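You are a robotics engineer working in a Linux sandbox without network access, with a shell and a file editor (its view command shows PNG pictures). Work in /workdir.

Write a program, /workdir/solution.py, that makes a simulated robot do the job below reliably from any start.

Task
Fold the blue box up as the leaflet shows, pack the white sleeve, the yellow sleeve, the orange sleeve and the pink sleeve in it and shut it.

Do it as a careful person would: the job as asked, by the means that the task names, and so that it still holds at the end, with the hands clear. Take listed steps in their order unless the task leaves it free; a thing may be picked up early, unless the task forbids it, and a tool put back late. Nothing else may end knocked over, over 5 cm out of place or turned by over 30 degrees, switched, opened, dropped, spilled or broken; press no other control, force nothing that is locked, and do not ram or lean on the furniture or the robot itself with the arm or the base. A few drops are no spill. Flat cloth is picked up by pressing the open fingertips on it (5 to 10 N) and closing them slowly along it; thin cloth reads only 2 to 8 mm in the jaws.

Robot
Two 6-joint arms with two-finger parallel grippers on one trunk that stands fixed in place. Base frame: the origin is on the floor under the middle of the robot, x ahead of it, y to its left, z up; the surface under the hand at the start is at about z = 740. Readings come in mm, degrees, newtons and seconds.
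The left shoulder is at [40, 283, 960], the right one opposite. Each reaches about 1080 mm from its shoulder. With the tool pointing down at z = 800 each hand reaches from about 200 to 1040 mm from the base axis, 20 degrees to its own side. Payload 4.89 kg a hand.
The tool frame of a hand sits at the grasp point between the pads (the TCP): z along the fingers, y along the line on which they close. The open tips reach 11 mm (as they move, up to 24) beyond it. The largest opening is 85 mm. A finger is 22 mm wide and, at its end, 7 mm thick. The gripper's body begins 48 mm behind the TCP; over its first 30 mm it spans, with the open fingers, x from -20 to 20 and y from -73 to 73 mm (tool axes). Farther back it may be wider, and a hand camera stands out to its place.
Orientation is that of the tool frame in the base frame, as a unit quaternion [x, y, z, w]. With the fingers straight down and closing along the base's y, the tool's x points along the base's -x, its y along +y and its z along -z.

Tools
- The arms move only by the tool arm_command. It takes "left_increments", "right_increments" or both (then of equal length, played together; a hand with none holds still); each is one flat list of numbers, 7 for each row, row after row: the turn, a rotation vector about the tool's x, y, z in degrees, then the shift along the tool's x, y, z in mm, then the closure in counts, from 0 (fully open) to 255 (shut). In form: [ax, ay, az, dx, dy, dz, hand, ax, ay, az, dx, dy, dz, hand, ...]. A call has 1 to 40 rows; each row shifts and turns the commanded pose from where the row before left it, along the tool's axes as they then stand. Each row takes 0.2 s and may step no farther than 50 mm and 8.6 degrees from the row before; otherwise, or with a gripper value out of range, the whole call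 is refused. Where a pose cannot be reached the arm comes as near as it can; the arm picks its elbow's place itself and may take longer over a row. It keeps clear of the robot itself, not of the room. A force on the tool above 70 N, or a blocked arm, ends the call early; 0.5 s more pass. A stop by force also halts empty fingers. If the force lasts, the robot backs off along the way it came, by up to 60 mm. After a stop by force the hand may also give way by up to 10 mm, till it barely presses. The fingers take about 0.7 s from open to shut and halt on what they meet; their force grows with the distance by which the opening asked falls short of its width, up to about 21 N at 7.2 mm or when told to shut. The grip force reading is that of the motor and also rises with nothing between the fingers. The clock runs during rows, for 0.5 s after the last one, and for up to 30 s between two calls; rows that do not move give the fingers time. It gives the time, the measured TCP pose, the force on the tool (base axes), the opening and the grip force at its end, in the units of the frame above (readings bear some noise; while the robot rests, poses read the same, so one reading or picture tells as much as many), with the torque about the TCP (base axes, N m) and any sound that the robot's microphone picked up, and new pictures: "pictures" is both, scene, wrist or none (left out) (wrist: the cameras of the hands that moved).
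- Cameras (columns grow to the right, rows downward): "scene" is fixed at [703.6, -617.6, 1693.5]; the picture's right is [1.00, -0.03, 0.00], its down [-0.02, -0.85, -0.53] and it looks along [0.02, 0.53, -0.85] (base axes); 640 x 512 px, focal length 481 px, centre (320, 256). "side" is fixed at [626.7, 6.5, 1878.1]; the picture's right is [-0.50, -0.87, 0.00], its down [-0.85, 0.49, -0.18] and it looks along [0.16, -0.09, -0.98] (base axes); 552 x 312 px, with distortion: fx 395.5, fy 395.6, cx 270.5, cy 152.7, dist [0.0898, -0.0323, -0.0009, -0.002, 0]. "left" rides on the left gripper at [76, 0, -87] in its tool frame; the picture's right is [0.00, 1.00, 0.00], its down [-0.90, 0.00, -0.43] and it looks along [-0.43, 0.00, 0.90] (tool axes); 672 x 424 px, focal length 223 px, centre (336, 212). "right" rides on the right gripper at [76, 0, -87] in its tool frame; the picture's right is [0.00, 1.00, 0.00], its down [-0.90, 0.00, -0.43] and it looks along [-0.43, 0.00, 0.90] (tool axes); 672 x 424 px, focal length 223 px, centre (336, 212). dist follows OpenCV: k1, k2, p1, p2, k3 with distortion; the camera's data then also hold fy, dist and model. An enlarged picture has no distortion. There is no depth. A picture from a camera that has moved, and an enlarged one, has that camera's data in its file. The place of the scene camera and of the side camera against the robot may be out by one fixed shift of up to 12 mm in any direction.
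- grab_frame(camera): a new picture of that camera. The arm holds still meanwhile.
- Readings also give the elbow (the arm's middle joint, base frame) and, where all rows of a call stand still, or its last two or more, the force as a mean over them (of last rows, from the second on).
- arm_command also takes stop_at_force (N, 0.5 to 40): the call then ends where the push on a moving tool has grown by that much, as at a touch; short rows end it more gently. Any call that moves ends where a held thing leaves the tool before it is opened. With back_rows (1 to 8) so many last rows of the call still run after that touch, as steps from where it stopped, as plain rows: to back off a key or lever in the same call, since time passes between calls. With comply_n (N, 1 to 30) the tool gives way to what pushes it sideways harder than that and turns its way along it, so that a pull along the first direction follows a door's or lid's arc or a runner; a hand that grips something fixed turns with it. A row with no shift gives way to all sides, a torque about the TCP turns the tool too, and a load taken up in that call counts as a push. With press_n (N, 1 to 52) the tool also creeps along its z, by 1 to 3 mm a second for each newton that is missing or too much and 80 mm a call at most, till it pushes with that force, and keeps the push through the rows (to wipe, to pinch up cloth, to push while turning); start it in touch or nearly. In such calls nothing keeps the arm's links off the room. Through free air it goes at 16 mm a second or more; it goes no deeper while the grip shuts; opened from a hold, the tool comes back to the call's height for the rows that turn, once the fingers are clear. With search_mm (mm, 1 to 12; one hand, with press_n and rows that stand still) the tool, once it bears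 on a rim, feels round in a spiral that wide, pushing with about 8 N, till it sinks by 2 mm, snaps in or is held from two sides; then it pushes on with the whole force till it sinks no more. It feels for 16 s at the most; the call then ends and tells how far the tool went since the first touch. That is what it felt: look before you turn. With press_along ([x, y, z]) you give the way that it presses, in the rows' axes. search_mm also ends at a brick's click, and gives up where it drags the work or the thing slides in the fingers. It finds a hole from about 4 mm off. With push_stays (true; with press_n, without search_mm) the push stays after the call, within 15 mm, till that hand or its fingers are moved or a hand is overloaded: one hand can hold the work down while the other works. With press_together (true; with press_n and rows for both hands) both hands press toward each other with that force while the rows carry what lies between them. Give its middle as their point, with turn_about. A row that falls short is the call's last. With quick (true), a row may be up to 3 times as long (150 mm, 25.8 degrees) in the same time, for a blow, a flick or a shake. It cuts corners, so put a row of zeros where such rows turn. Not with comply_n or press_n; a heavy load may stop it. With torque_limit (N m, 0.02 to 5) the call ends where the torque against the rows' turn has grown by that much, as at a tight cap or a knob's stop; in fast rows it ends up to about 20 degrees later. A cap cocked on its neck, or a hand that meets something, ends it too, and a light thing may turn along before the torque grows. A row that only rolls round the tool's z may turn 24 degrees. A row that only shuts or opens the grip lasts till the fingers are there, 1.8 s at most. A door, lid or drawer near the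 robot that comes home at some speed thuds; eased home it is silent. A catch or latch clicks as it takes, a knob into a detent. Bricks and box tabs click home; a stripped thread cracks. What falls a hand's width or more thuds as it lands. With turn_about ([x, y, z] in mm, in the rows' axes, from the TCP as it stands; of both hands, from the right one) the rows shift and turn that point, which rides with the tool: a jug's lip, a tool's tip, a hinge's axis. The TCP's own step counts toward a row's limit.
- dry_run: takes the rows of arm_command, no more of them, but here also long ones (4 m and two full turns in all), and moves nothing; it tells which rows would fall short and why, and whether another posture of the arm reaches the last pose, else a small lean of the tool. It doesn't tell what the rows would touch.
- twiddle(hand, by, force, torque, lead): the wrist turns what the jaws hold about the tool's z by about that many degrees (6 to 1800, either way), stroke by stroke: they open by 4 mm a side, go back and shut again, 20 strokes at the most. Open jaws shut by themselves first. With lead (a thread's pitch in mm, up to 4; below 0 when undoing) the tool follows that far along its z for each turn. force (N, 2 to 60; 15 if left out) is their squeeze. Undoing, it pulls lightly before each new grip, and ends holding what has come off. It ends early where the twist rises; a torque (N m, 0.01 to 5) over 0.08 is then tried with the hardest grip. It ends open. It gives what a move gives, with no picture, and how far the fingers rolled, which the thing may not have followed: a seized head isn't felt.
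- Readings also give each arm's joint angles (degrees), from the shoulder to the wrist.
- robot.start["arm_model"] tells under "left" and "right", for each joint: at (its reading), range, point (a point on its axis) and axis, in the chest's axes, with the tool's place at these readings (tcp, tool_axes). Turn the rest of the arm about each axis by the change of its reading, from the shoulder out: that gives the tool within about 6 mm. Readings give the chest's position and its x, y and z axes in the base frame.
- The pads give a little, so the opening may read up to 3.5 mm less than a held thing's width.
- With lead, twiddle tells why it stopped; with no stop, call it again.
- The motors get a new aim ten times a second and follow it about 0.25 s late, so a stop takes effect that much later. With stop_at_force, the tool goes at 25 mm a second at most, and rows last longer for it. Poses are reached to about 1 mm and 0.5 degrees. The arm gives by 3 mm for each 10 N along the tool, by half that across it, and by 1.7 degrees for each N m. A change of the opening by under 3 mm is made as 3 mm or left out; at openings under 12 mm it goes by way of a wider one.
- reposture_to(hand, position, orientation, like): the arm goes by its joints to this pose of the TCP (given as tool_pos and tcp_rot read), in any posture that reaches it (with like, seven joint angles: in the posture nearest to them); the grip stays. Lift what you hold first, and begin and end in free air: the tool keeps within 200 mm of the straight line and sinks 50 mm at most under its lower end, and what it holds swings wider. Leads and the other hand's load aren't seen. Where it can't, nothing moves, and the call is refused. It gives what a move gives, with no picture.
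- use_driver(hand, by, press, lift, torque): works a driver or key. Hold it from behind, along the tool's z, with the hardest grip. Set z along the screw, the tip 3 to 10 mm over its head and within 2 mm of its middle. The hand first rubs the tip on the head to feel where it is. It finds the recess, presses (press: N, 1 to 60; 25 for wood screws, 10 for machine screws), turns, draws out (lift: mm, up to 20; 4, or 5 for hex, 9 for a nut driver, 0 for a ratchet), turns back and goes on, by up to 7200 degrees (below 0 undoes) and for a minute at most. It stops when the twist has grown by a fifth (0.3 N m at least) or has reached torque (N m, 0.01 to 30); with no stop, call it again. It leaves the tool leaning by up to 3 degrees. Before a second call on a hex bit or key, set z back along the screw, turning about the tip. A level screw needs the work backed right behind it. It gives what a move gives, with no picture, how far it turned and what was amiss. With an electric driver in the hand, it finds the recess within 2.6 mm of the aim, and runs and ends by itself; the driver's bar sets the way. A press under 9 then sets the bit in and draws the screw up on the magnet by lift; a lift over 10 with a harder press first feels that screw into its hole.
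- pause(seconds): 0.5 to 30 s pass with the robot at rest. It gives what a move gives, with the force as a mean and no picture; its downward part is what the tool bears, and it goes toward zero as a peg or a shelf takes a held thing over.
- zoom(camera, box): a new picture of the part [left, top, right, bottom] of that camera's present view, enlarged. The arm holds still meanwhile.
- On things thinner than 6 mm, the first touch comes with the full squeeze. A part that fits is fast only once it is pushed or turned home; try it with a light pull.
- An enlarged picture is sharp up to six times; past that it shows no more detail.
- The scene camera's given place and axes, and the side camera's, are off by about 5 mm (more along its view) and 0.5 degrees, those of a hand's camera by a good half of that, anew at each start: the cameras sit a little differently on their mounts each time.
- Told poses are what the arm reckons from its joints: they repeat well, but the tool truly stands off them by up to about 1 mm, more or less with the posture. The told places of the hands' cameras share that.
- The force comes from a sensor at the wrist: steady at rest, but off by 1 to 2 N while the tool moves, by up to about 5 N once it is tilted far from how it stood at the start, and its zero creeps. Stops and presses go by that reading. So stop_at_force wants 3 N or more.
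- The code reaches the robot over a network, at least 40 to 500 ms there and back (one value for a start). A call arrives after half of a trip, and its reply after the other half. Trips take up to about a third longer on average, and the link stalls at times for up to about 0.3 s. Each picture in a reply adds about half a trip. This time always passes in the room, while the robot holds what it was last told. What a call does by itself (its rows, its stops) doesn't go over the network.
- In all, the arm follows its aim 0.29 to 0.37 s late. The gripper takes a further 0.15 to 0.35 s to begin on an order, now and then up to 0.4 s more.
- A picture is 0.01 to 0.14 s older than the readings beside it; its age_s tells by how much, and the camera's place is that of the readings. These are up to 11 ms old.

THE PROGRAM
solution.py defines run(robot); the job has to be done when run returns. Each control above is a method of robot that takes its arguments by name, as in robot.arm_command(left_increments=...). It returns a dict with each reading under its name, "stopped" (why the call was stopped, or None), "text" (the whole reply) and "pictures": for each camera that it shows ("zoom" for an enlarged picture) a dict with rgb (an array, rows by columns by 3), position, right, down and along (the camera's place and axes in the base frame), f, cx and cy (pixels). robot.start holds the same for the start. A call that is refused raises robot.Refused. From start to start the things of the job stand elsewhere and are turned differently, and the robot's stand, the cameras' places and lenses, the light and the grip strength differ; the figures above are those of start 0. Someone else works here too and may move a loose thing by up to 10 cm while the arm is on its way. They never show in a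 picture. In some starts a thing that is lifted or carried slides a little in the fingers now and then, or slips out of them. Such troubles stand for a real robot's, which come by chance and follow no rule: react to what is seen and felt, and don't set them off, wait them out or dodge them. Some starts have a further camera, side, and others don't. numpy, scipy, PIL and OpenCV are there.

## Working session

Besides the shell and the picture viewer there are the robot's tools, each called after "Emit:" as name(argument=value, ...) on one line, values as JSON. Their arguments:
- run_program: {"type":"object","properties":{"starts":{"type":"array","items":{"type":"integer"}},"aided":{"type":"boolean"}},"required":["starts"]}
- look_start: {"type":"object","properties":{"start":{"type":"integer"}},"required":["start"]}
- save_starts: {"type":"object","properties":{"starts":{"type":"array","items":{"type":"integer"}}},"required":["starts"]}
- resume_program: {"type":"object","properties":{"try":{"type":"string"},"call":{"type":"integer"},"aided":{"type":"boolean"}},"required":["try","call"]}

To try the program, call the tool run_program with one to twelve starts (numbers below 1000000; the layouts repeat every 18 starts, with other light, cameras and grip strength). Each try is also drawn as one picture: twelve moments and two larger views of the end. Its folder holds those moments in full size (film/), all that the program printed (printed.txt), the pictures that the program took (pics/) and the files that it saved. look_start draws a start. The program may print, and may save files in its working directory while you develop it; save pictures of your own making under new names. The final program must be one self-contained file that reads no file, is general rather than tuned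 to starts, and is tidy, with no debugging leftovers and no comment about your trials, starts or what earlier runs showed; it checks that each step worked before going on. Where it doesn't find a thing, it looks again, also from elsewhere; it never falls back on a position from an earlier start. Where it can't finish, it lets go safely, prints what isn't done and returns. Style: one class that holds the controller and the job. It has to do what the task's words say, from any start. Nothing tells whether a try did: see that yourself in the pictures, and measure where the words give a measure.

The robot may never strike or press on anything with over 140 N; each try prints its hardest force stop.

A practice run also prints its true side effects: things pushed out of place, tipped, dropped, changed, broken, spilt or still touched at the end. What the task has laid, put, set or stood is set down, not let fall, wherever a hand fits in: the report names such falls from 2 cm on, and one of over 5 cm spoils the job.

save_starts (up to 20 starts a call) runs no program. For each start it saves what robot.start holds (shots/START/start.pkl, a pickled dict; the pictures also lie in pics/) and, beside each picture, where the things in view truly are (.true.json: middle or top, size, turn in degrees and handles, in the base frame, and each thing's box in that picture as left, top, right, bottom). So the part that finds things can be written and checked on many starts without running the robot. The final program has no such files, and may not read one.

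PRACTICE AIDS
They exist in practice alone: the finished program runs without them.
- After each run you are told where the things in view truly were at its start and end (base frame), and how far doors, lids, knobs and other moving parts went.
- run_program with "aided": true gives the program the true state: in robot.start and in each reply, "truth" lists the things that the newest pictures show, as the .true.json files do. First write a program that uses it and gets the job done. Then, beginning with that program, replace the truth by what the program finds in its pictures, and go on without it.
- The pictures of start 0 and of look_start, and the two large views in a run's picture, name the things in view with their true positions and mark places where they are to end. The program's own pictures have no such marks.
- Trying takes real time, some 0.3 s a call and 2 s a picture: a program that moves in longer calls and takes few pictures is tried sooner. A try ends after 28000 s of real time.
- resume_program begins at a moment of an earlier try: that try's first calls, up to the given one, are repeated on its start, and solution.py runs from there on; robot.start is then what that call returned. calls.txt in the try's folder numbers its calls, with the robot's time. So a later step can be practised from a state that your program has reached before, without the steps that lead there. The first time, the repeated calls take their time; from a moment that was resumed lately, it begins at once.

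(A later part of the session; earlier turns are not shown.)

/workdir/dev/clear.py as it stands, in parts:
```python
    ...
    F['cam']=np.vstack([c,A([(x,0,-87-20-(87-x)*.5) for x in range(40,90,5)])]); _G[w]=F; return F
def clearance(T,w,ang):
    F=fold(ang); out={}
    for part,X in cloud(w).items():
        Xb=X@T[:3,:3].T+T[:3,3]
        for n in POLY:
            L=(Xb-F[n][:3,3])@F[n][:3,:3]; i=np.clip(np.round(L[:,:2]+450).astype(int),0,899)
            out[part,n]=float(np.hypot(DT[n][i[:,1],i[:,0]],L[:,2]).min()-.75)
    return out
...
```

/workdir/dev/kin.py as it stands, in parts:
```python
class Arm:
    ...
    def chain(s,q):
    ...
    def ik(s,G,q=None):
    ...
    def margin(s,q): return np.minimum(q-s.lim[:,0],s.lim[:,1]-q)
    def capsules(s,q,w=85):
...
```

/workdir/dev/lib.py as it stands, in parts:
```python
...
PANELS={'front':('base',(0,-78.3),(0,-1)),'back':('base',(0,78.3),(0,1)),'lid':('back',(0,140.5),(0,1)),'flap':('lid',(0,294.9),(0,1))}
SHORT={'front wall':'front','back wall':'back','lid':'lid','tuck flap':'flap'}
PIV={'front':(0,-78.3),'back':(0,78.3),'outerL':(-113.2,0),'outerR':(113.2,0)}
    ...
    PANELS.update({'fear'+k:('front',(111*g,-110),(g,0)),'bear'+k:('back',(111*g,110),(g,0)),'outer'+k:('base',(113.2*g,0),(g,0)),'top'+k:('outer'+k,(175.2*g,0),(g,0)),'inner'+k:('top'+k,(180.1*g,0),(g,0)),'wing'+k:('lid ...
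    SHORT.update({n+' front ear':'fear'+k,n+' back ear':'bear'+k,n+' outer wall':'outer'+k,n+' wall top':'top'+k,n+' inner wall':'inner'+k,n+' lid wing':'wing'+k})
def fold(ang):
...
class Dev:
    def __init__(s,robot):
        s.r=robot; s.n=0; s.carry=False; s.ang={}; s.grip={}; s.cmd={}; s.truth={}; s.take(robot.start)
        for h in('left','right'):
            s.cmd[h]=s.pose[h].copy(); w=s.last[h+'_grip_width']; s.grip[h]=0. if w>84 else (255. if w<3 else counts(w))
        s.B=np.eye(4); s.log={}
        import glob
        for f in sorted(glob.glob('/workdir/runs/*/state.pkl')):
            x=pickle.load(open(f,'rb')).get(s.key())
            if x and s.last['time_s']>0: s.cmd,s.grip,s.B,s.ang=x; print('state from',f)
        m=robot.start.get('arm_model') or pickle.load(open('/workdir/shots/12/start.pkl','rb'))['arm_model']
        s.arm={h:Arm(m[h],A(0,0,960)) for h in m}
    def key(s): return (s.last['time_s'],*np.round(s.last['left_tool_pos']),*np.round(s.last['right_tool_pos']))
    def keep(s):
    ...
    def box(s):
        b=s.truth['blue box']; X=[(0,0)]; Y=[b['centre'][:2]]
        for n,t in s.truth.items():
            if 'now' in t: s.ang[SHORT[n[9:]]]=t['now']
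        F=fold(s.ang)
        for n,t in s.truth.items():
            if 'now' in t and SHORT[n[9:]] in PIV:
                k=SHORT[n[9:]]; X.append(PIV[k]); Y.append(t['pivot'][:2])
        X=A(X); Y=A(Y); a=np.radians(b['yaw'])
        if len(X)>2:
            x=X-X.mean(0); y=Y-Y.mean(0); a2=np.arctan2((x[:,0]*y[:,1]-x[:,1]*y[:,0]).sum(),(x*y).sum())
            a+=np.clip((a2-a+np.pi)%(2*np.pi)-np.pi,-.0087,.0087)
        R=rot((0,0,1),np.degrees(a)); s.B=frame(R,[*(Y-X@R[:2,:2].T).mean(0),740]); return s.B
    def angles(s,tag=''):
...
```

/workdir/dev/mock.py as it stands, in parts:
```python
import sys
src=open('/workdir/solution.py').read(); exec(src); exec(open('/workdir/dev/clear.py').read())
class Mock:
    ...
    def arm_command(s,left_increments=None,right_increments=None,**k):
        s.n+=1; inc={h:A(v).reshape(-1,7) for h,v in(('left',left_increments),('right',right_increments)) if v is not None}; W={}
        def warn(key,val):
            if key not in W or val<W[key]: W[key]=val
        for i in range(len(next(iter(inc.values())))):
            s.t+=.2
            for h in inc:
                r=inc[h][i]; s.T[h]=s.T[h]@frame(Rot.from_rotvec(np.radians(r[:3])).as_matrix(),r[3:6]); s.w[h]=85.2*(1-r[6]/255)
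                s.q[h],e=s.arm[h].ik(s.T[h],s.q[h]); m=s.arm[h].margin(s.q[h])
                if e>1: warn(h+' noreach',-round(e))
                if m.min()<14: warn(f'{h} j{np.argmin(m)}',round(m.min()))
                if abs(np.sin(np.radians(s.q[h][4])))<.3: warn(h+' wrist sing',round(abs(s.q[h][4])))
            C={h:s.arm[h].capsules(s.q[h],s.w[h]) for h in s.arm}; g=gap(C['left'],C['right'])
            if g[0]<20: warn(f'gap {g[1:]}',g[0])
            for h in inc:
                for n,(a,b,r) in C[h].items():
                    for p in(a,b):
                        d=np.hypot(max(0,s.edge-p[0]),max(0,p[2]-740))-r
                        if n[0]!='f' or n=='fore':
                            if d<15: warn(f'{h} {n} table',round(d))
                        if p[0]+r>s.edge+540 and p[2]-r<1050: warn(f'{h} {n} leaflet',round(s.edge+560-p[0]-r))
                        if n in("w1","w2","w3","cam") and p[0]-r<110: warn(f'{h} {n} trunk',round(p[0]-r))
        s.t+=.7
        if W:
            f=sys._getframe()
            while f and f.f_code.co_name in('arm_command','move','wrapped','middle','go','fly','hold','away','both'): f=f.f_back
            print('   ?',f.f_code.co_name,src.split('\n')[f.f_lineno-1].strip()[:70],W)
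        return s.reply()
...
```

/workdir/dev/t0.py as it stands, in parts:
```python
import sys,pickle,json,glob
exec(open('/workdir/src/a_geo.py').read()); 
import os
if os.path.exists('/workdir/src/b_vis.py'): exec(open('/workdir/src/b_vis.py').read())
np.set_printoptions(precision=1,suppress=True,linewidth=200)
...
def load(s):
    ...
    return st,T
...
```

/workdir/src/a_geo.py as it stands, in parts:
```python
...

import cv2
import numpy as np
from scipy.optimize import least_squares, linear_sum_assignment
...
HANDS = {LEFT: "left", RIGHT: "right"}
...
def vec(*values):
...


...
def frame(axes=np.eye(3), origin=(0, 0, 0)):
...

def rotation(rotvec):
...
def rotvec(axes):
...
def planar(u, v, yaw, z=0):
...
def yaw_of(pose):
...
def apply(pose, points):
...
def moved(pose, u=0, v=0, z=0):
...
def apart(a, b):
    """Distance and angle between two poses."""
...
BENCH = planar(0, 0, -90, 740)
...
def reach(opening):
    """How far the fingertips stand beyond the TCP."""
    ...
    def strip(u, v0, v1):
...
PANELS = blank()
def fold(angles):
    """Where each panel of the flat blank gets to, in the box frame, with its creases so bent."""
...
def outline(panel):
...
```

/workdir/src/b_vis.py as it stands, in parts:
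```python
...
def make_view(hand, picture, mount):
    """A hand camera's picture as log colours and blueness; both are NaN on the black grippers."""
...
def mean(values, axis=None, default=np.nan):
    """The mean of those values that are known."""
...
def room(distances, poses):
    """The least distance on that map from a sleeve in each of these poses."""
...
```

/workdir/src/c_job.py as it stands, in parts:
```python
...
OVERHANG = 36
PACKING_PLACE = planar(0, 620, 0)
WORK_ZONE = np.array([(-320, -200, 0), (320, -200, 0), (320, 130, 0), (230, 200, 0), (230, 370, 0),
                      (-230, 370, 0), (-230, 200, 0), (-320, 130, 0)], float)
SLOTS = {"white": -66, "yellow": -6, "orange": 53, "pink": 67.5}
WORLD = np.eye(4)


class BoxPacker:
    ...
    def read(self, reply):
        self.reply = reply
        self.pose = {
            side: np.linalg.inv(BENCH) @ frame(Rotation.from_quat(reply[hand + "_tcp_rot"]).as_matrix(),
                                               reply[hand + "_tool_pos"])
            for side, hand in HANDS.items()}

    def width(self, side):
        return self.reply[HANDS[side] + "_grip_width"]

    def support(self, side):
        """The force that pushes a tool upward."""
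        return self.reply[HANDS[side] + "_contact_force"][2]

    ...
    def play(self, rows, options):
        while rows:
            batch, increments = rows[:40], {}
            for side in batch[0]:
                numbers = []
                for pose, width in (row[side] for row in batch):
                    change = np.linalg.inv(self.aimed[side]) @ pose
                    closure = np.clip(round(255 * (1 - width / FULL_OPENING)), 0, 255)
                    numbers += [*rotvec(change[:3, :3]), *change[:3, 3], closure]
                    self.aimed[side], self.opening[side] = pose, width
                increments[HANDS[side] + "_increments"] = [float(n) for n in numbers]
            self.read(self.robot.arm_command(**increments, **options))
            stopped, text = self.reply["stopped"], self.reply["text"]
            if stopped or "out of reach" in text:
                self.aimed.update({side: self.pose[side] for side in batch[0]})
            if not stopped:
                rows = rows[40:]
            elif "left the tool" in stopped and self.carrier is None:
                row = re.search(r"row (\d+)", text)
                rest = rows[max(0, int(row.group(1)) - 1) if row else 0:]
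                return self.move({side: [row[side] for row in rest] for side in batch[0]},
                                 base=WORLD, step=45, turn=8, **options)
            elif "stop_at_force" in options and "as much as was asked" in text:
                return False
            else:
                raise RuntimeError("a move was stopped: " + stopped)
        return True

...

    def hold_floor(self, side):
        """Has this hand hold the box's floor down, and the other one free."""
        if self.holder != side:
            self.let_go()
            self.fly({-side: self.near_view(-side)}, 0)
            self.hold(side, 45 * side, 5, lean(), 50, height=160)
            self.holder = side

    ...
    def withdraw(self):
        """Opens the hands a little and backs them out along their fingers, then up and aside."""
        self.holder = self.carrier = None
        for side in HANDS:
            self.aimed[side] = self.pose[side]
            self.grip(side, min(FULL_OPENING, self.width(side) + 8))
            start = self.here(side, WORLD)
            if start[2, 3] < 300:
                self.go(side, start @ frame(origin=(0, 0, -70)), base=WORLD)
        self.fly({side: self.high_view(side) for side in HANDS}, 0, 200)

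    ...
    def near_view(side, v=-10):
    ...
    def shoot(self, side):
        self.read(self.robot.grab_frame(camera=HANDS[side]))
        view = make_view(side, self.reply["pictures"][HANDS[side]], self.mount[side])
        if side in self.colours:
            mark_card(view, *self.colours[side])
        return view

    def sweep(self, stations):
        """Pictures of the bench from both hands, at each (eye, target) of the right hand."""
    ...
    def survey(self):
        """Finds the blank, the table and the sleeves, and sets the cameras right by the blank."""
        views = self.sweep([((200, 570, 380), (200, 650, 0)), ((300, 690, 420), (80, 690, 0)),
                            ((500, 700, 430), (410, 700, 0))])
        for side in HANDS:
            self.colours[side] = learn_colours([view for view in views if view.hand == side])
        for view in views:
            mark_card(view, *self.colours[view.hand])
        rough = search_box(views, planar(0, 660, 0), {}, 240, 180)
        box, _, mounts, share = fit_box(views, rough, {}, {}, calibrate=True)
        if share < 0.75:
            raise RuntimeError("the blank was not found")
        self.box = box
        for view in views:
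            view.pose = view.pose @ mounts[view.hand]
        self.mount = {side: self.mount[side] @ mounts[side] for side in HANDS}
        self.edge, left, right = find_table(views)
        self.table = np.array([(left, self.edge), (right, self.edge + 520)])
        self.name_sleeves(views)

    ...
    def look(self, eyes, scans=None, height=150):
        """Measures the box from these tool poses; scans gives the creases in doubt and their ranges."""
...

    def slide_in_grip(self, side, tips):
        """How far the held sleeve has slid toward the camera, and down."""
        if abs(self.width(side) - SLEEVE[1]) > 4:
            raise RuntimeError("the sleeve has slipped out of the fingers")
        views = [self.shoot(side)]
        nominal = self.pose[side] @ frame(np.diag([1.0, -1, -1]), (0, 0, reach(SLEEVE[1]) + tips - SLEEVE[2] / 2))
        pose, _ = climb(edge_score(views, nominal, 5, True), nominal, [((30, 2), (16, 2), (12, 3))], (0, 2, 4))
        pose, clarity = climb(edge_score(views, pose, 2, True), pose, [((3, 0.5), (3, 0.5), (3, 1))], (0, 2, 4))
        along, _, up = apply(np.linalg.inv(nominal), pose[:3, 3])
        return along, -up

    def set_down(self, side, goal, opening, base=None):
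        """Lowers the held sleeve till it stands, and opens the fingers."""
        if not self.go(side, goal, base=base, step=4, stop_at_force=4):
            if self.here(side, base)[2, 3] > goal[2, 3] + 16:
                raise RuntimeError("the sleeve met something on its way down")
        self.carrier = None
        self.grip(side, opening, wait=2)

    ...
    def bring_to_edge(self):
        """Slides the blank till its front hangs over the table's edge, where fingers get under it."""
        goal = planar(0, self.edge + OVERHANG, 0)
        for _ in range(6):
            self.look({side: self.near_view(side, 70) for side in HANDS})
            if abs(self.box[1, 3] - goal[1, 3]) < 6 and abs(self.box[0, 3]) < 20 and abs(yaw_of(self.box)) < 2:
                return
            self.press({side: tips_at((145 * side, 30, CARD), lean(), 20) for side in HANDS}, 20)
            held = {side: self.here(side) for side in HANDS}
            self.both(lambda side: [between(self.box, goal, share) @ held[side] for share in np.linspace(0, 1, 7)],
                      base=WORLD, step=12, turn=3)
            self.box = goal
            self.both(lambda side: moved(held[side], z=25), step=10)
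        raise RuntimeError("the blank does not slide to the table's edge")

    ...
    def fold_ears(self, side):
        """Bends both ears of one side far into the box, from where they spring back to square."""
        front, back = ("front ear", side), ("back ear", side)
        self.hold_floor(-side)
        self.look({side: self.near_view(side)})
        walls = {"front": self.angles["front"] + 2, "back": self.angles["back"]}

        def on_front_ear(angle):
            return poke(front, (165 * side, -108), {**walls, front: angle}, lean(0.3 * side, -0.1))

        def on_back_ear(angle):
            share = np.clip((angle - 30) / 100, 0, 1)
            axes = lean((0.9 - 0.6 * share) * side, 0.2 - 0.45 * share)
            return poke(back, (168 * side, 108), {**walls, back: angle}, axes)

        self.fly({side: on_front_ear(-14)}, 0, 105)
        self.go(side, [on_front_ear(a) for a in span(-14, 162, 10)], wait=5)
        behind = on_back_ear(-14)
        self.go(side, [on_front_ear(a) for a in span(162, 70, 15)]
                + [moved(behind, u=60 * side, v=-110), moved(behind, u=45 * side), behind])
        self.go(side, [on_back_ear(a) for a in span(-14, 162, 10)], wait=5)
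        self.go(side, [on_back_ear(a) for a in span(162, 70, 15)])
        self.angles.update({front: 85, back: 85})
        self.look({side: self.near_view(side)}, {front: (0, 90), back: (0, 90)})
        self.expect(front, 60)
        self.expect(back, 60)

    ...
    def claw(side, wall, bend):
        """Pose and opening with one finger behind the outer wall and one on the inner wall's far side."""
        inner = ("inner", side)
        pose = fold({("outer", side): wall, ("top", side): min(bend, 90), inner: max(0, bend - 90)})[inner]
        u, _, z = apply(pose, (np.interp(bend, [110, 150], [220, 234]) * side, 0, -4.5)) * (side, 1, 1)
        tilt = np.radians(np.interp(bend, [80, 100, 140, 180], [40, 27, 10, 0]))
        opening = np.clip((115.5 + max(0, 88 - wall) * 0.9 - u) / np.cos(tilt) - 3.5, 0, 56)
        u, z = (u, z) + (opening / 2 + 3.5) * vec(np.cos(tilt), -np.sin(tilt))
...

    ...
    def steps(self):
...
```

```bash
        along, normal, outward = pose[:3, 1], -pose[:3, 2], vec(side, 0, 0)
        corner = unit(normal + outward)
        tilt = np.radians(np.interp(raised, [25, 90], [65, 30]))
        axes = aim(-corner * np.sin(tilt) - along * np.cos(tilt), along * np.sin(tilt) - corner * np.cos(tilt))
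        point = apply(pose, (105 * side, 255, 0)) + corner * (11 * np.cos(tilt) - 24)
        return tips_at(point + outward * (out - 2) + normal * back, axes, 50)

    def shut(self):
        """Lowers the lid with its wings held in, guides the flap behind the front wall, and presses."""
        def on_lid(raised, gap=0):
            return poke("lid", (-55, 235), {"back": 90, "lid": 90 - raised}, lean(-0.45, 0.15), 0, gap)

        def on_flap(raised, bend, depth=42, gap=0):
            angles = {"back": 90, "lid": 90 - raised, "flap": bend}
            return poke("flap", (15, 294.9 + depth), angles, lean(0.35, -0.75, (1, 0, 0)), 0, gap)

        raised = 90 - self.lid_angles()["lid"]
        self.fly({side: moved(self.fork(side, raised, 90, 8), z=30) for side in HANDS}, 50)
        self.both(lambda side: self.fork(side, raised, 25, 8))
        self.both(lambda side: self.fork(side, raised, 0, 8), step=8)
        self.both(lambda side: [self.fork(side, r) for r in span(raised, 27, 5)])

        self.go(LEFT, [self.fork(LEFT, 27, 15, 15), self.fork(LEFT, 27, 20, 50)])
        self.go(LEFT, on_lid(29, 40), 0, wait=2)
        self.go(LEFT, on_lid(28), step=8)
        self.go(RIGHT, [self.fork(RIGHT, 27, 15, 15), self.fork(RIGHT, 27, 40, 70)])
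        self.fly({RIGHT: on_flap(29, 70, gap=10)}, 0, 170)
        self.go(RIGHT, [on_flap(29, bend) for bend in span(70, 104)])
        self.move({LEFT: [on_lid(r) for r in span(29, 17, 3)],
                   RIGHT: [on_flap(r, 104, np.interp(r, [17, 24], [32, 42])) for r in span(29, 17, 3)]})
        self.go(RIGHT, moved(self.here(RIGHT), 20, -40, 40))
        self.go(LEFT, [on_lid(r) for r in span(17, -2, 3)], wait=3)
        self.go(LEFT, on_lid(0, 40))
        self.angles.update({"lid": 90, "flap": 90, ("wing", LEFT): 90, ("wing", RIGHT): 90})
        self.overview({"lid": (20, 92), ("wing", LEFT): (40, 90), ("wing", RIGHT): (40, 90)})
        self.expect("lid", 84)

    # -------------------------------------------------------------- the whole

    def steps(self):
        return [
            ("find the blank and the sleeves", self.survey),
            ("set sleeves out of the way", self.clear_the_way),
            ("bring the blank to the table's edge", self.bring_to_edge),
            ("start the back crease", self.start_back_crease),
            ("raise the back wall", self.raise_back_wall),
            ("raise the front wall", self.raise_front_wall),
            ("fold the right ears in", self.fold_ears, RIGHT),
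            ("fold the left ears in", self.fold_ears, LEFT),
            ("raise the left wall", self.raise_side_wall, LEFT),
            ("roll the left wall in", self.roll_side_wall, LEFT),
            ("raise the right wall", self.raise_side_wall, RIGHT),
            ("roll the right wall in", self.roll_side_wall, RIGHT),
            ("move the tray back from the edge", self.move_tray),
            ("pack the white sleeve", self.pack, "white"),
            ("pack the yellow sleeve", self.pack, "yellow"),
            ("pack the orange sleeve", self.pack, "orange"),
            ("make room for the last sleeve", self.close_up_sleeves),
            ("pack the pink sleeve", self.pack, "pink"),
            ("bend the left wing", self.bend_wing, LEFT),
            ("bend the right wing", self.bend_wing, RIGHT),
            ("bend the flap", self.bend_flap),
            ("shut the box", self.shut),
        ]

    def attempt(self, title, action, *arguments):
        for _ in range(3):
            try:
                action(*arguments)
                return True
            except (RuntimeError, self.robot.Refused) as error:
                print(f"Could not {title}: {error}.")
                self.withdraw()
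        return False

    def run(self):
        steps = self.steps()
        for index, step in enumerate(steps):
            if not self.attempt(*step):
                print("Not done: " + "; ".join(step[0] for step in steps[index:]) + ".")
                return
        print("The box is folded, packed and shut.")


def run(robot):
    BoxPacker(robot).run()
E
grep -h "stopped in row" runs/0*/printed.txt runs/0*/calls.txt | cut -c1-220 | sort | uniq | head; grep -h -E "as much as|as was asked" runs/0*/printed.txt | cut -c1-200| sort | uniq | head -5; grep -h '^   !' runs/0*/printed.txt | cut -c8-200 | sed 's/^[0-9. ]*//' | cut -c1-150| sort | uniq -c | sort -rn | head -20
```

```text
   ! 120.8 stopped in row 2 (left hand): the held thing left the tool; the commanded pose is now the measured one
   ! 130.9 stopped in row 4 (left hand): the held thing left the tool; the commanded pose is now the measured one
   ! 146.4 stopped in row 8 (left hand): the force on the tool passed its limit at 70 N (the readings are from after the stop); the commanded pose is now the measured one
   ! 147.8 stopped in row 3 (left hand): the force on the tool passed its limit at 80 N (the readings are from after the stop); the commanded pose is now the measured one
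   ! 170.8 stopped in row 4 (right hand): the held thing left the tool; the commanded pose is now the measured one
   ! 181.9 stopped in row 9 (right hand): the force on the tool passed its limit at 97 N (the readings are from after the stop); the commanded pose is now the measured one
   ! 192.5 stopped in row 4 (left hand): the force on the tool passed its limit at 75 N (the readings are from after the stop); the commanded pose is now the measured one
   ! 213.9 stopped in row 4 (left hand): the force on the tool passed its limit at 93 N (the readings are from after the stop) (hand on the other arm); the commanded pose is now the measured one
   ! 219.6 stopped in row 3 (left hand): the held thing left the tool; the commanded pose is now the measured one
   ! 225.6 stopped in row 8 (right hand): the force on the tool passed its limit at 70 N (the readings are from after the stop); the commanded pose is now the measured one
stopped in row 19 (right hand): the force on the tool changed by as much as was asked; the commanded pose now lies on the row's line, as far along as the tool got
stopped in row 20 (left hand): the force on the tool changed by as much as was asked; the commanded pose now lies on the row's line, as far along as the tool got
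touch t 27.1 l tip [-60.5  -0.6  14.7] F [-0.1 -0.8  0.9] w 0.0 r tip [230.  130.   -0.1] F [-0.4  0.   1.3] w 0.0 stopped in row 19 (right hand): the force on the tool changed by as much as was asked
touch t 40.7 l tip [-60.4  -0.5   6.8] F [ 0.2 -0.   1.1] w 0.0 r tip [229.9 130.    9.9] F [ 0.4 -0.4  0.2] w 0.0 stopped in row 13 (left hand): the force on the tool changed by as much as was asked;
touch t 47.4 l tip [-58.4   0.6   6.4] F [-4.2 -2.5 11.3] w 0.0 r tip [194.8  99.5  -0.1] F [-0.  -0.1  0.9] w 0.0 stopped in row 13 (right hand): the force on the tool changed by as much as was asked
      7 taken
      3 stops so far: 1, the hardest at 70 N
      3 stopped in row 4 (left hand): the held thing left the tool; the commanded pose is now the measured one
      2 stops so far: 2, the hardest at 80 N
      2 heard: thud
      2 heard: click, click
      1 stops so far: 1, the hardest at 97 N
      1 stops so far: 1, the hardest at 93 N
      1 stops so far: 1, the hardest at 75 N
      1 stopped in row 9 (right hand): the force on the tool passed its limit at 97 N (the readings are from after the stop); the commanded pose is now the me
      1 stopped in row 8 (right hand): the force on the tool passed its limit at 70 N (the readings are from after the stop); the commanded pose is now the me
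      1 stopped in row 8 (left hand): the force on the tool passed its limit at 70 N (the readings are from after the stop); the commanded pose is now the mea
      1 stopped in row 4 (right hand): the held thing left the tool; the commanded pose is now the measured one
      1 stopped in row 4 (left hand): the force on the tool passed its limit at 93 N (the readings are from after the stop) (hand on the other arm); the comma
      1 stopped in row 4 (left hand): the force on the tool passed its limit at 75 N (the readings are from after the stop); the commanded pose is now the mea
      1 stopped in row 3 (left hand): the held thing left the tool; the commanded pose is now the measured one
      1 stopped in row 3 (left hand): the force on the tool passed its limit at 80 N (the readings are from after the stop); the commanded pose is now the mea
      1 stopped in row 22 (right hand): the force on the tool passed its limit at 70 N (the readings are from after the stop); the commanded pose is now the m
      1 stopped in row 2 (left hand): the held thing left the tool; the commanded pose is now the measured one
      1 right hand out of reach, approached as far as the arm can: row 4 (row 4: joint 3 at its end (1 is at the shoulder); short by 3.0 mm and 7.0 degrees)
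```

```bash
cd /workdir && python3 - <<'E'
p='src/c_job.py'; s=open(p).read()
s=s.replace('''        view = make_view(side, self.reply["pictures"][HANDS[side]], self.mount[side])
''','''        self.aimed[side] = self.pose[side]
        view = make_view(side, self.reply["pictures"][HANDS[side]], self.mount[side])
''')
open(p,'w').write(s)
E
cat > src/mk.sh <<'E'
#!/bin/bash
cd /workdir; cat src/a_geo.py src/b_vis.py src/c_job.py > solution.py
[ -n "$1" ] && { echo "CONF=dict($2)"; cat dev/aid.py; } >> solution.py
python3 -m py_compile solution.py
E
chmod +x src/mk.sh
cat > dev/mock2.py <<'E'
import sys,pickle,json,glob
src=''.join(open('/workdir/src/'+f).read() for f in('a_geo.py','b_vis.py','c_job.py')); exec(compile(src,'SRC','exec')); LINES=src.split('\n')
old={}; exec(open('/workdir/dev/lib.py').read()+open('/workdir/dev/kin.py').read()+'import cv2\n'+open('/workdir/dev/clear.py').read().split('def clearance')[0],old)
Arm,gapf,cloud=old['Arm'],old['gap'],old['cloud']
np.set_printoptions(precision=1,suppress=True,linewidth=200)
EDGE={**{k:530 for k in(0,1,6,7,13,15,17)},**{k:480 for k in(2,3,4,8,9,12)},**{k:430 for k in(5,10,11,14,16)}}
TY={0:100,1:-50,2:-50,3:50,4:0,5:-100,6:0,7:-50,8:-50,9:-50,10:50,11:100,12:50,13:50,14:100,15:50,16:-50,17:0}
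DT={}
for n in PANELS:
    im=np.ones((900,900),np.uint8); cv2.fillPoly(im,[np.round((outline(n)[:,:2]+450)*16).astype(np.int32)],0,shift=4); DT[n]=cv2.distanceTransform(im,cv2.DIST_L2,5)
LOW=[]; BI=np.linalg.inv(BENCH)
def caller():
    f=sys._getframe(); chain=[]
    while f:
        if f.f_code.co_filename=='SRC': chain.append(f)
        f=f.f_back
    names=[f.f_code.co_name for f in chain]
    f=[f for f in chain if f.f_code.co_name not in('play','move','go','both','grip','fly','press','hold','look','overview','hold_floor','let_go','set_down')][0]
    return f.f_code.co_name+': '+LINES[f.f_lineno-1].strip()[:48],names
class Mock:
    class Refused(Exception): pass
    def __init__(s,k):
        st=pickle.load(open(f'/workdir/shots/{k}/start.pkl','rb')); s.edge=EDGE[k%18]
        s.arm={h:Arm(st['arm_model'][h],vec(0,0,960)) for h in('left','right')}
        s.q={h:s.arm[h].q0.copy() for h in s.arm}; s.T={h:s.arm[h].T0.copy() for h in s.arm}; s.w={h:85. for h in s.arm}; s.t=0; s.start=s.reply(); s.n=0; s.pics=0; s.rng={h:[s.q[h].copy(),s.q[h].copy()] for h in s.arm}
    def reply(s):
        r={'time_s':round(s.t,1),'stopped':None,'text':'time_s'}
        for h in s.arm:
            r[h+'_tool_pos']=s.T[h][:3,3].copy(); r[h+'_tcp_rot']=Rotation.from_matrix(s.T[h][:3,:3]).as_quat(); r[h+'_grip_width']=s.w[h]; r[h+'_contact_force']=vec(0,0,15)
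        return r
    def arm_command(s,left_increments=None,right_increments=None,**k):
        s.n+=1; inc={h:np.array(v).reshape(-1,7) for h,v in(('left',left_increments),('right',right_increments)) if v is not None}; W={}; J=s.job
        who,names=caller()
        def warn(key,val):
            if key not in W or val<W[key]: W[key]=val
        F={n:J.box@P for n,P in fold(J.angles).items()}
        N=len(next(iter(inc.values())))
        for i in range(N):
            s.t+=max(.2,max(np.linalg.norm(v[i,3:6]) for v in inc.values())/25 if 'stop_at_force' in k else 0)
            for h in inc:
                r=inc[h][i]
                if np.linalg.norm(r[:3])>8.6 or np.linalg.norm(r[3:6])>50: warn('ROW',0)
                s.T[h]=s.T[h]@frame(rotation(r[:3]),r[3:6]); s.w[h]=85.2*(1-r[6]/255); q0=s.q[h]
                s.q[h],e=s.arm[h].ik(s.T[h],s.q[h]); m=s.arm[h].margin(s.q[h]); s.rng[h]=[np.minimum(s.rng[h][0],s.q[h]),np.maximum(s.rng[h][1],s.q[h])]
                if e>1: warn(h[0]+' noreach',-round(e))
                if m.min()<8: warn(f'{h[0]} j{np.argmin(m)}',round(m.min()))
                if np.abs(s.q[h]-q0).max()>22: warn(h[0]+' fast',-round(np.abs(s.q[h]-q0).max()))
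                if abs(np.sin(np.radians(s.q[h][4])))<.25: warn(h[0]+' sing',round(abs(s.q[h][4])))
                if FULL:
                    X=apply(BI@s.T[h],np.vstack(list(cloud(s.w[h]).values()))[::3])
                    if J.stage>=2 and J.stage<=12: LOW.append(apply(np.linalg.inv(planar(0,s.edge+OVERHANG,0)),X[X[:,2]<56][::5]) if J.stage>2 else np.zeros((0,3)))
                    if 'fly' in names and J.stage>0:
                        for n in PANELS:
                            L=(X-F[n][:3,3])@F[n][:3,:3]; ij=np.clip(np.round(L[:,:2]+450).astype(int),0,899); d=np.hypot(DT[n][ij[:,1],ij[:,0]],L[:,2]).min()-.75
                            if d<8: warn(f'{h[0]} {n} @{"end" if i>=N-2 else "start" if i<2 else "mid"}',round(d))
            C={h:s.arm[h].capsules(s.q[h],s.w[h]) for h in s.arm}; g=gapf(C['left'],C['right'])
            if g[0]<25: warn(f'gap {g[1:]}',g[0])
            for h in inc:
                for n,(a,b,r) in C[h].items():
                    for p in(a,b):
                        d=np.hypot(max(0,s.edge-p[0]),max(0,p[2]-740))-r
                        if (n[0]!='f' or n=='fore') and d<15: warn(f'{h[0]} {n} table',round(d))
                        if p[0]+r>s.edge+540 and p[2]-r<1050 and abs(p[1])<300: warn(f'{h[0]} {n} leaflet',round(s.edge+560-p[0]-r))
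                        if n in("w1","w2","w3","cam") and p[0]-r<110: warn(f'{h[0]} {n} trunk',round(p[0]-r))
        s.t+=.7
        if W and (who,str(W)) not in SEEN: SEEN.add((who,str(W))); print('  ?',J.stage,who,str(W).replace("'",""))
        return s.reply()
class Job(BoxPacker):
    def shoot(s,side): s.robot.pics+=1; s.robot.t+=.4
    def locate(s,views,scans): return True
    def width(s,side):
        n=sys._getframe(1).f_code.co_name; n=sys._getframe(2).f_code.co_name if n=='<genexpr>' else n
        return {'pick':43.7,'slide_in_grip':43.7,'raise_side_wall':2,'bend_wing':2,'roll_side_wall':6.5,'move_tray':6.5}.get(n) or super().width(side)
    def survey(s):
        s.sweep(SURVEY); T={}
        for f in glob.glob(f'/workdir/shots/{s.k}/pics/*.true.json'):
            for t in json.load(open(f))['things']: T[t['name']]=t
        P=lambda t,z:BI@planar(*t['centre'][:2],t['yaw'],740+z)
        s.box=P(T['blue box'],0); s.sleeves={n:P(T[n+' sleeve'],22) for n in SLOTS}; s.edge=EDGE[s.k%18]; c=TY[s.k%18]; s.table=np.array([(c-600,s.edge),(c+600,s.edge+520)])
    def refind(s,n,v): return 0
    def slide_in_grip(s,side,tips): s.shoot(side); return 0,0
    def check_packed(s,v): pass
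    def set_aside(s,n,needed):
        a=s.sleeves[n]; super().set_aside(n,needed); b=s.sleeves[n]; print('   park',n,a[:2,3],'->',b[:2,3],round(yaw_of(b)),'room',room(needed,b[None]))
SEEN=set(); a,b=eval(sys.argv[2]) if len(sys.argv)>2 else (0,99); FULL=b>3
for k in eval(sys.argv[1]):
    m=Mock(k); J=Job(m); J.k=k; m.job=J; print('START',k,m.edge)
    for J.stage,st in enumerate(J.steps()):
        if J.stage>b: break
        if J.stage==3 and len(sys.argv)>3: J.box=moved(J.box,v=float(sys.argv[3]))
        st[1](*st[2:])
    print('time',round(m.t),'calls',m.n,'pics',m.pics,*[(h[0],m.rng[h][0].round(),m.rng[h][1].round()) for h in m.arm if FULL])
if FULL and LOW:
    X=np.vstack(LOW); print('low zone',[(v,round(np.abs(X[(X[:,1]>v)&(X[:,1]<v+50),0]).max(initial=0))) for v in range(-200,400,50)])
E
python3 - <<'E'
p='/workdir/src/c_job.py'; s=open(p).read()
s=s.replace('''self.sweep([((200, 570, 380), (200, 650, 0)), ((300, 690, 420), (80, 690, 0)),
                            ((500, 700, 430), (410, 700, 0))])''','self.sweep(SURVEY)')
s=s.replace('WORLD = np.eye(4)\n','SURVEY = [((200, 570, 380), (200, 650, 0)), ((300, 690, 420), (80, 690, 0)), ((500, 700, 430), (410, 700, 0))]\nWORLD = np.eye(4)\n')
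open(p,'w').write(s)
E
time python3 dev/mock2.py 5, 0,99 5
```

```text
START 5 430
   park orange [235. 558.] -> [340. 726.] 30 room [39.9]
  ? 3 start_back_crease: self.fly({RIGHT: moved(under_front(0), v=-25, z= {r w2 trunk: 82, r w1 trunk: 95}
  ? 3 start_back_crease: self.go(RIGHT, [moved(under_front(0), z=-6)] + [ {r w2 trunk: 104}
  ? 3 start_back_crease: self.go(RIGHT, [under_front(a, max(0, 36 - a) *  {r w2 trunk: 66, r w1 trunk: 78}
  ? 3 start_back_crease: self.look({side: self.near_view(side, 40) for si {r w1 trunk: 78, r w2 trunk: 66}
  ? 4 raise_back_wall: self.fly({RIGHT: moved(under_wing(10), u=25)}, 0 {"r (wing, 1) @end": 8}
  ? 5 raise_front_wall: self.fly({RIGHT: moved(under_front(0), v=-30, z= {r w2 trunk: 74, r w1 trunk: 88}
  ? 5 raise_front_wall: self.go(RIGHT, [moved(under_front(0), z=-6)] + [ {r w2 trunk: 100}
  ? 6 fold_ears: self.fly({side: on_front_ear(-14)}, 0, 105) {"r (front ear, 1) @end": 8}
  ? 6 fold_ears: self.go(side, [on_back_ear(a) for a in span(-14, {"gap (w3, palm)": 22}
  ? 6 fold_ears: self.go(side, [on_back_ear(a) for a in span(162, {"gap (w3, palm)": 22}
  ? 7 fold_ears: self.fly({side: on_front_ear(-14)}, 0, 105) {"l (front ear, -1) @end": 8}
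  ? 7 fold_ears: self.go(side, [on_back_ear(a) for a in span(-14, {"gap (palm, w3)": 22}
  ? 7 fold_ears: self.go(side, [on_back_ear(a) for a in span(162, {"gap (palm, w3)": 22}
  ? 8 raise_side_wall: self.fly({side: moved(lifting(-3), u=20 * side)} {"l (inner, -1) @end": 4, l palm table: 9}
  ? 8 raise_side_wall: self.go(side, [lifting(a) for a in span(-3, 50,  {l palm table: 9}
  ? 9 roll_side_wall: self.go(side, stroke([(87, 100), (88, 130), (89, {"gap (palm, palm)": 13}
  ? 9 roll_side_wall: self.go(side, self.claw(side, 90, 180)[0], 0, wa {"gap (palm, palm)": 11}
  ? 9 roll_side_wall: self.grip(side, 30, wait=2) {"gap (palm, palm)": 11}
  ? 9 roll_side_wall: self.go(side, [over_wall(80, 30), over_wall(80,  {"gap (palm, palm)": 18}
  ? 10 raise_side_wall: self.fly({side: moved(lifting(-3), u=20 * side)} {"r (inner, 1) @end": 4, r palm table: 9}
  ? 10 raise_side_wall: self.go(side, [lifting(a) for a in span(-3, 50,  {r palm table: 9}
  ? 12 move_tray: self.look({side: self.high_view(side) for side i {"l (outer, -1) @start": 2, "l (top, -1) @start": 2, "l (inner, -1) @start": 1, "r (outer, 1) @start": 2, "r (top, 1) @start": 2, "r (inner, 1) @start": 1}
  ? 16 close_up_sleeves: self.go(RIGHT, [finger(75, 25), finger(44, 25)], {"gap (palm, palm)": 12}
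  ? 16 close_up_sleeves: self.move({RIGHT: [(finger(52, 25), 0), (finger( {"gap (palm, palm)": 14}
  ? 16 close_up_sleeves: self.go(LEFT, moved(self.here(LEFT), z=40)) {"gap (palm, palm)": 13}
  ? 20 bend_flap: self.move({RIGHT: [claw(a) for a in span(0, 95,  {"gap (f2, f1)": 23, "gap (palm, f1)": 3}
  ? 21 shut: self.fly({RIGHT: on_flap(29, 70, gap=10)}, 0, 17 {"r (wing, 1) @start": 6}
time 598 calls 221 pics 63 ('l', array([ -27.,  -10.,   44.,   79.,   50., -137.]), array([ 33.,  47., 150., 252., 118.,  50.])) ('r', array([ -20.,   -9.,   46.,   87.,   41., -102.]), array([ 50.,  45., 154., 224., 118.,  89.]))
low zone [(-200, 163), (-150, 188), (-100, 350), (-50, 350), (0, 358), (50, 324), (100, 316), (150, 211), (200, 228), (250, 228), (300, 0), (350, 0)]
real	0m10.880s
user	0m10.604s
sys	0m0.274s
```

```bash
cd /workdir && python3 - <<'E'
p='/workdir/src/c_job.py'; s=open(p).read()
a=s.index('WORK_ZONE ='); b=s.index('SLOTS =')
s=s[:a]+'''WORK_ZONE = np.array([(-345, -200, 0), (345, -200, 0), (345, 110, 0), (230, 200, 0), (230, 370, 0),
                      (-230, 370, 0), (-230, 200, 0), (-345, 110, 0)], float)
'''+s[b:]
open(p,'w').write(s)
E
python3 dev/mock2.py "range(18)" 0,2 | cut -c1-170; python3 dev/mock2.py 13, 3,99 | grep -v -E "palm|@" | cut -c1-200
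```

```text
START 0 530
   park pink [410. 671.] -> [436. 650.] 60 room [40.]
   park orange [376. 809.] -> [404. 834.] 90 room [38.]
   park yellow [-273.  728.] -> [-404.  642.] 90 room [38.]
  ? 2 bring_to_edge: self.look({side: self.near_view(side, 70) for si {r j2: 3, r noreach: -60}
  ? 2 bring_to_edge: self.press({side: tips_at((145 * side, 30, CARD) {r noreach: -60, r j2: 3}
time 89 calls 37 pics 19
START 1 530
   park white [-250.  658.] -> [-292.  850.] 90 room [37.6]
time 50 calls 19 pics 13
START 2 480
   park orange [362. 562.] -> [404. 584.] 90 room [38.]
time 52 calls 19 pics 13
START 3 480
   park orange [322. 590.] -> [404. 720.] 60 room [40.7]
   park white [-242.  601.] -> [-324.  776.] 60 room [40.]
  ? 2 bring_to_edge: self.look({side: self.near_view(side, 70) for si {l noreach: -37, l j2: -7}
  ? 2 bring_to_edge: self.press({side: tips_at((145 * side, 30, CARD) {l noreach: -37, l j2: -52}
  ? 2 bring_to_edge: self.press({side: tips_at((145 * side, 30, CARD) {l j2: -54}
  ? 2 bring_to_edge: self.press({side: tips_at((145 * side, 30, CARD) {l j2: -55}
  ? 2 bring_to_edge: self.both(lambda side: [between(self.box, goal,  {l j2: -116, l elbow table: 10}
  ? 2 bring_to_edge: self.both(lambda side: moved(held[side], z=25),  {l j2: -116}
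  ? 2 bring_to_edge: self.look({side: self.near_view(side, 70) for si {l j2: -115, l elbow table: 1}
time 74 calls 28 pics 16
START 4 480
   park orange [333. 564.] -> [404. 584.] 90 room [38.]
   park white [-300.  790.] -> [-300.  792.] 90 room [36.2]
time 67 calls 28 pics 16
START 5 430
   park pink [366. 578.] -> [404. 574.] 90 room [38.]
   park orange [235. 558.] -> [348. 710.] 30 room [36.5]
time 67 calls 28 pics 16
START 6 530
   park white [-363.  620.] -> [-452.  618.] 150 room [39.9]
   park orange [313. 783.] -> [324. 802.] 120 room [40.]
  ? 2 bring_to_edge: self.look({side: self.near_view(side, 70) for si {l j2: 6}
  ? 2 bring_to_edge: self.press({side: tips_at((145 * side, 30, CARD) {l j2: 6}
time 76 calls 28 pics 16
START 7 530
   park orange [264. 690.] -> [324. 810.] 120 room [40.]
time 51 calls 19 pics 13
START 8 480
   park white [-360.  679.] -> [-372.  696.] 60 room [36.5]
   park orange [288. 642.] -> [332. 744.] 120 room [37.9]
time 65 calls 28 pics 16
START 9 480
   park pink [350. 576.] -> [404. 584.] 90 room [38.]
   park orange [260. 734.] -> [324. 760.] 120 room [40.]
time 67 calls 28 pics 16
START 10 430
   park yellow [-367.  562.] -> [-404.  566.] 90 room [38.]
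   park orange [336. 525.] -> [524. 518.] 30 room [111.9]
   park white [-231.  620.] -> [-316.  734.] 90 room [38.]
  ? 2 bring_to_edge: self.look({side: self.near_view(side, 70) for si {l j2: -2, l fast: -22, l noreach: -31}
  ? 2 bring_to_edge: self.press({side: tips_at((145 * side, 30, CARD) {l noreach: -31, l j2: 6}
time 90 calls 37 pics 19
START 11 430
   park yellow [-318.  546.] -> [-404.  542.] 90 room [38.]
   park white [-211.  745.] -> [-292.  758.] 90 room [38.]
time 67 calls 28 pics 16
START 12 480
   park yellow [-400.  616.] -> [-404.  616.] 90 room [38.]
   park orange [369. 591.] -> [404. 664.] 90 room [38.]
   park white [-262.  578.] -> [-356.  760.] 150 room [40.7]
time 88 calls 37 pics 19
START 13 530
   park orange [344. 627.] -> [404. 642.] 90 room [38.]
   park white [-271.  690.] -> [-404.  650.] 90 room [38.]
time 66 calls 28 pics 16
START 14 430
   park yellow [-376.  552.] -> [-404.  550.] 90 room [38.]
   park white [-238.  670.] -> [-324.  718.] 60 room [40.]
time 65 calls 28 pics 16
START 15 530
   park white [-259.  703.] -> [-340.  770.] 30 room [39.1]
time 50 calls 19 pics 13
START 16 430
   park white [-377.  510.] -> [-404.  526.] 90 room [38.]
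   park yellow [-350.  789.] -> [-372.  790.] 90 room [39.4]
   park orange [259. 771.] -> [292. 798.] 90 room [38.]
time 83 calls 37 pics 19
START 17 530
   park orange [330. 682.] -> [396. 802.] 30 room [41.5]
   park white [-271.  622.] -> [-452.  626.] 30 room [39.9]
time 72 calls 28 pics 16
START 13 530
   park orange [344. 627.] -> [404. 642.] 90 room [38.]
   park white [-271.  690.] -> [-404.  650.] 90 room [38.]
time 608 calls 230 pics 66 ('l', array([ -16.,  -10.,   67.,   87.,   50., -102.]), array([ 31.,  50., 146., 252., 118.,  50.])) ('r', array([ -24.,   -8.,   46.,   87.,   41., -102.]), array([ 39.,  
low zone [(-200, 163), (-150, 189), (-100, 350), (-50, 351), (0, 358), (50, 322), (100, 316), (150, 227), (200, 228), (250, 228), (300, 0), (350, 0)]
```

```bash
cd /workdir && python3 - <<'E'
p='/workdir/src/c_job.py'; s=open(p).read()
s=s.replace('''            self.look({side: self.near_view(side, 70) for side in HANDS})
            if abs''','''            square = np.linalg.inv(self.box) @ planar(*self.box[:2, 3], 0)
            self.look({side: square @ self.near_view(side, 70) for side in HANDS})
            if abs''')
open(p,'w').write(s)
E
sed -i 's/X\[:,2\]<56/X[:,2]<48/; s/X\[:,1\]<v+50/X[:,1]<v+25/; s/range(-200,400,50)/range(-175,300,25)/' dev/mock2.py; python3 dev/mock2.py 9, 3,12 5| tail -1;  python3 dev/mock2.py "range(18)" 0,2 | grep -E "START|\?" | cut -c1-170 | grep -B1 "?"
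cat > dev/aid.py <<'E'


# ===================== development aid =====================
import pickle, glob, os, sys, time, traceback
np.set_printoptions(precision=1, suppress=True, linewidth=220)
NAMES={'front wall':'front','back wall':'back','lid':'lid','tuck flap':'flap'}
for g,n in HANDS.items():
    NAMES.update({n+' front ear':('front ear',g),n+' back ear':('back ear',g),n+' outer wall':('outer',g),n+' wall top':('top',g),n+' inner wall':('inner',g),n+' lid wing':('wing',g)})
PIV={'front':(0,-78.3),'back':(0,78.3),('outer',-1):(-113.2,0),('outer',1):(113.2,0)}
def short(n): return n if isinstance(n,str) else {'front ear':'fe','back ear':'be'}.get(n[0],n[0][:3])+'LR'[n[1]>0]
def tpose(t,z=None):
    P=np.linalg.inv(BENCH)@planar(*t['centre'][:2],t['yaw'],t['centre'][2])
    if z is not None: P[2,3]=z
    return P
def true_box(T):
    if 'blue box' not in T: return None,{}
    b=T['blue box']; X=[(0,0)]; Y=[b['centre'][:2]]; ang={}
    for n,t in T.items():
        if 'now' in t and n[9:] in NAMES:
            k=NAMES[n[9:]]; ang[k]=t['now']
            if k in PIV: X.append(PIV[k]); Y.append(t['pivot'][:2])
    X=np.array(X,float); Y=np.array(Y,float); a=np.radians(b['yaw'])
    if len(X)>2:
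        x=X-X.mean(0); y=Y-Y.mean(0); a2=np.arctan2((x[:,0]*y[:,1]-x[:,1]*y[:,0]).sum(),(x*y).sum())
        a+=np.clip((a2-a+np.pi)%(2*np.pi)-np.pi,-.0087,.0087)
    R=rotation((0,0,np.degrees(a))); return np.linalg.inv(BENCH)@frame(R,[*(Y-X@R[:2,:2].T).mean(0),740]),ang
def perr(P,T,m=360):
    D=np.linalg.inv(T)@P; return np.r_[D[:2,3],(yaw_of(D)+m/2)%m-m/2]
class Aided(BoxPacker):
    def __init__(s,robot):
        s.T={}; s.stage=0; s.k=0; s.rec=[]; s.log={}; s.lastS={}; super().__init__(robot)
        if s.reply['time_s']>0:
            for f in sorted(glob.glob('/workdir/runs/*/state.pkl'))[::-1]:
                x=pickle.load(open(f,'rb')).get(s.key())
                if x: s.__dict__.update(x); print('state from',f,'stage',s.stage); break
            else: raise SystemExit('no state')
    def key(s): return (s.reply['time_s'],*np.round(s.reply['left_tool_pos']),*np.round(s.reply['right_tool_pos']))
    def say(s,*a): print(f"  [{s.reply['time_s']:.0f}]",*a)
    def read(s,r):
        super().read(r)
        for l in r['text'].split('\n'):
            if re.search(r'heard|reach|stopped|blocked',l) and not l.startswith(('left_','right_')): s.say('!',l[:170].replace('the force on the tool changed by as much as was asked; the commanded pose now lies','touch'))
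    def shoot(s,side):
        a=s.aimed[side]; v=super().shoot(side); d=apart(a,s.aimed[side])
        if d[0]>2.5 or d[1]>1: s.say('resync',np.array(d))
        T={t['name']:t for t in s.reply.get('truth') or []}
        if s.reply['time_s']-getattr(s,'tT',-9)>1.5: s.T={}
        s.T.update(T); s.tT=s.reply['time_s']; p=s.reply['pictures'][HANDS[side]]
        v.raw=dict(side=side,pic={**{k:p[k] for k in p if k!='rgb'},'png':cv2.imencode('.png',np.asarray(p['rgb']))[1]},mount=s.mount[side].copy(),tool=s.pose[side].copy(),T=T)
        for n in SLOTS:
            if n+' sleeve' in T:
                c=np.array(T[n+' sleeve']['centre'])
                if n in s.lastS and np.linalg.norm(c-s.lastS[n])>12 and n!=getattr(s,'busy',None) and n not in s.packed: s.say('MOVED',n,s.lastS[n],c)
                s.lastS[n]=c
        return v
    def record(s,kind,views,**k):
        s.k+=1
        pickle.dump(dict(kind=kind,stage=s.stage,views=[v.raw for v in views],box=s.box,angles=dict(s.angles),colours=s.colours,sleeves=dict(s.sleeves),packed=dict(s.packed),table=s.table,T=dict(s.T),**k),open(f'rec_{s.stage:02d}_{s.k:03d}_{kind}.pkl','wb'))
    def sweep(s,st):
        V=super().sweep(st); s.T={}
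        for v in V: s.T.update(v.raw['T'])
        s.record('sweep',V); return V
    def check_box(s,ok,names=()):
        B,ang=true_box(s.T)
        if B is None: s.say('box ok' if ok else 'box LOST',perr(s.box,WORLD),*[f'{short(n)} {s.angles[n]:.0f}' for n in names]); return ok
        e=perr(s.box,B); da={n:s.angles.get(n,0)-a for n,a in ang.items()}
        bad=not ok or np.abs(e[:2]).max()>4 or abs(e[2])>1.8 or any(abs(da.get(n,0))>15 for n in names) or any(abs(da.get(n,0))>8 for n in('lid','back','front'))
        s.say('box' if ok else 'LOST',perr(B,WORLD).round(),'err',e,*[f'{short(n)} {ang[n]:.0f}{da[n]:+.0f}' if n in ang else f'{short(n)} ?{s.angles[n]:.0f}' for n in PANELS if n in names or abs(da.get(n,0))>5],'BAD' if bad else '')
        if bad and CONF.get('fix',1): s.box=B; s.angles.update(ang); return True
        return ok
    def locate(s,views,scans):
        s.record('locate',views,scans=scans); return s.check_box(super().locate(views,scans),scans)
    def survey(s):
        super().survey(); s.check_box(True); s.say('table',s.table.ravel(),'mounts',*[np.r_[rotvec(m[:3,:3]),m[:3,3]] for m in s.mount.values()])
    def name_sleeves(s,views):
        try: super().name_sleeves(views)
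        except RuntimeError as e:
            s.say('NAMES FAIL',e)
            if not(s.T and CONF.get('fix',1)): raise
        out=[]
        for n in SLOTS:
            if n not in s.packed and n+' sleeve' in s.T:
                P=tpose(s.T[n+' sleeve']); e=perr(s.sleeves.get(n,WORLD),P,180); out+=[n[0],e]
                if np.abs(e).max()>8:
                    out+=['BAD']
                    if CONF.get('fix',1): s.sleeves[n]=P
        s.say('sleeves',*out)
    def refind(s,n,views):
        s.record('refind',views,name=n); t=s.T.get(n+' sleeve'); d=super().refind(n,views)
        if t and np.isfinite(d):
            P=tpose(t); e=perr(s.sleeves[n],P,180); bad=np.abs(e).max()>5
            if bad or np.abs(e).max()>2.5 or d>8: s.say('refind',n,round(d),'err',e,'BAD' if bad else '')
            if bad and CONF.get('fix',1): s.sleeves[n]=P
        elif not np.isfinite(d): s.say('refind',n,'LOST')
        return d
    def pick(s,n,tips):
        s.busy=None; r=super().pick(n,tips); s.busy=n; return r
    def slide_in_grip(s,side,tips):
        keep=s.shoot; got=[]
        s.shoot=lambda g:got.append(keep(g)) or got[-1]
        try: r=super().slide_in_grip(side,tips)
        finally: del s.shoot
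        s.record('grip',got,tips=tips,name=s.busy); t=s.T.get(s.busy+' sleeve')
        if t:
            c=apply(np.linalg.inv(s.pose[side]),tpose(t)[:3,3]); tr=np.array([c[0],c[2]-(reach(44)+tips-22)]); bad=np.abs(tr-r).max()>3.5
            if bad or np.abs(tr).max()>3: s.say('slide',np.array(r),'true',tr,t.get('tilt'),'BAD' if bad else '')
            if bad and CONF.get('fix',1): return tr
        return r
    def check_packed(s,views):
        s.record('packed',views)
        try: super().check_packed(views)
        except RuntimeError as e:
            s.say('PACKED FAIL',e)
            if not(s.T and CONF.get('fix',1)): raise
        B,_=true_box(s.T)
        s.say('packed',*[x for n,P in s.packed.items() for x in (n[0],perr(P,planar(0,0,90))[[1,0,2]].round()*(-1,1,1),perr(np.linalg.inv(B)@tpose(s.T[n+' sleeve']),planar(0,0,90),180)[[1,0,2]].round()*(-1,1,1) if B is not None and n+' sleeve' in s.T else '')])
    def attempt(s,title,*a):
        s.log[s.key()]=pickle.loads(pickle.dumps({k:v for k,v in s.__dict__.items() if k not in('robot','reply','pose','log','rec')})); pickle.dump(s.log,open('state.pkl','wb'))
        print(s.stage,title,s.reply['time_s']); return super().attempt(title,*a)
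    def run(s):
        S=s.steps()
        for s.stage in range(s.stage,len(S)):
            if s.stage>CONF.get('last',99) or not s.attempt(*S[s.stage]): break
        else: print('DONE',s.reply['time_s'])
        s.stage+=s.stage==len(S)-1; s.log[s.key()]={k:v for k,v in s.__dict__.items() if k not in('robot','reply','pose','log','rec')}; pickle.dump(s.log,open('state.pkl','wb'))
def run(robot): Aided(robot).run()
E
src/mk.sh aid "last=2"
```

```text
low zone [(-175, 162), (-150, 130), (-125, 181), (-100, 298), (-75, 350), (-50, 349), (-25, 283), (0, 338), (25, 341), (50, 323), (75, 319), (100, 316), (125, 312), (150, 98), (175, 208), (200, 214), (225, 220), (250, 223), (275, 204)]
```

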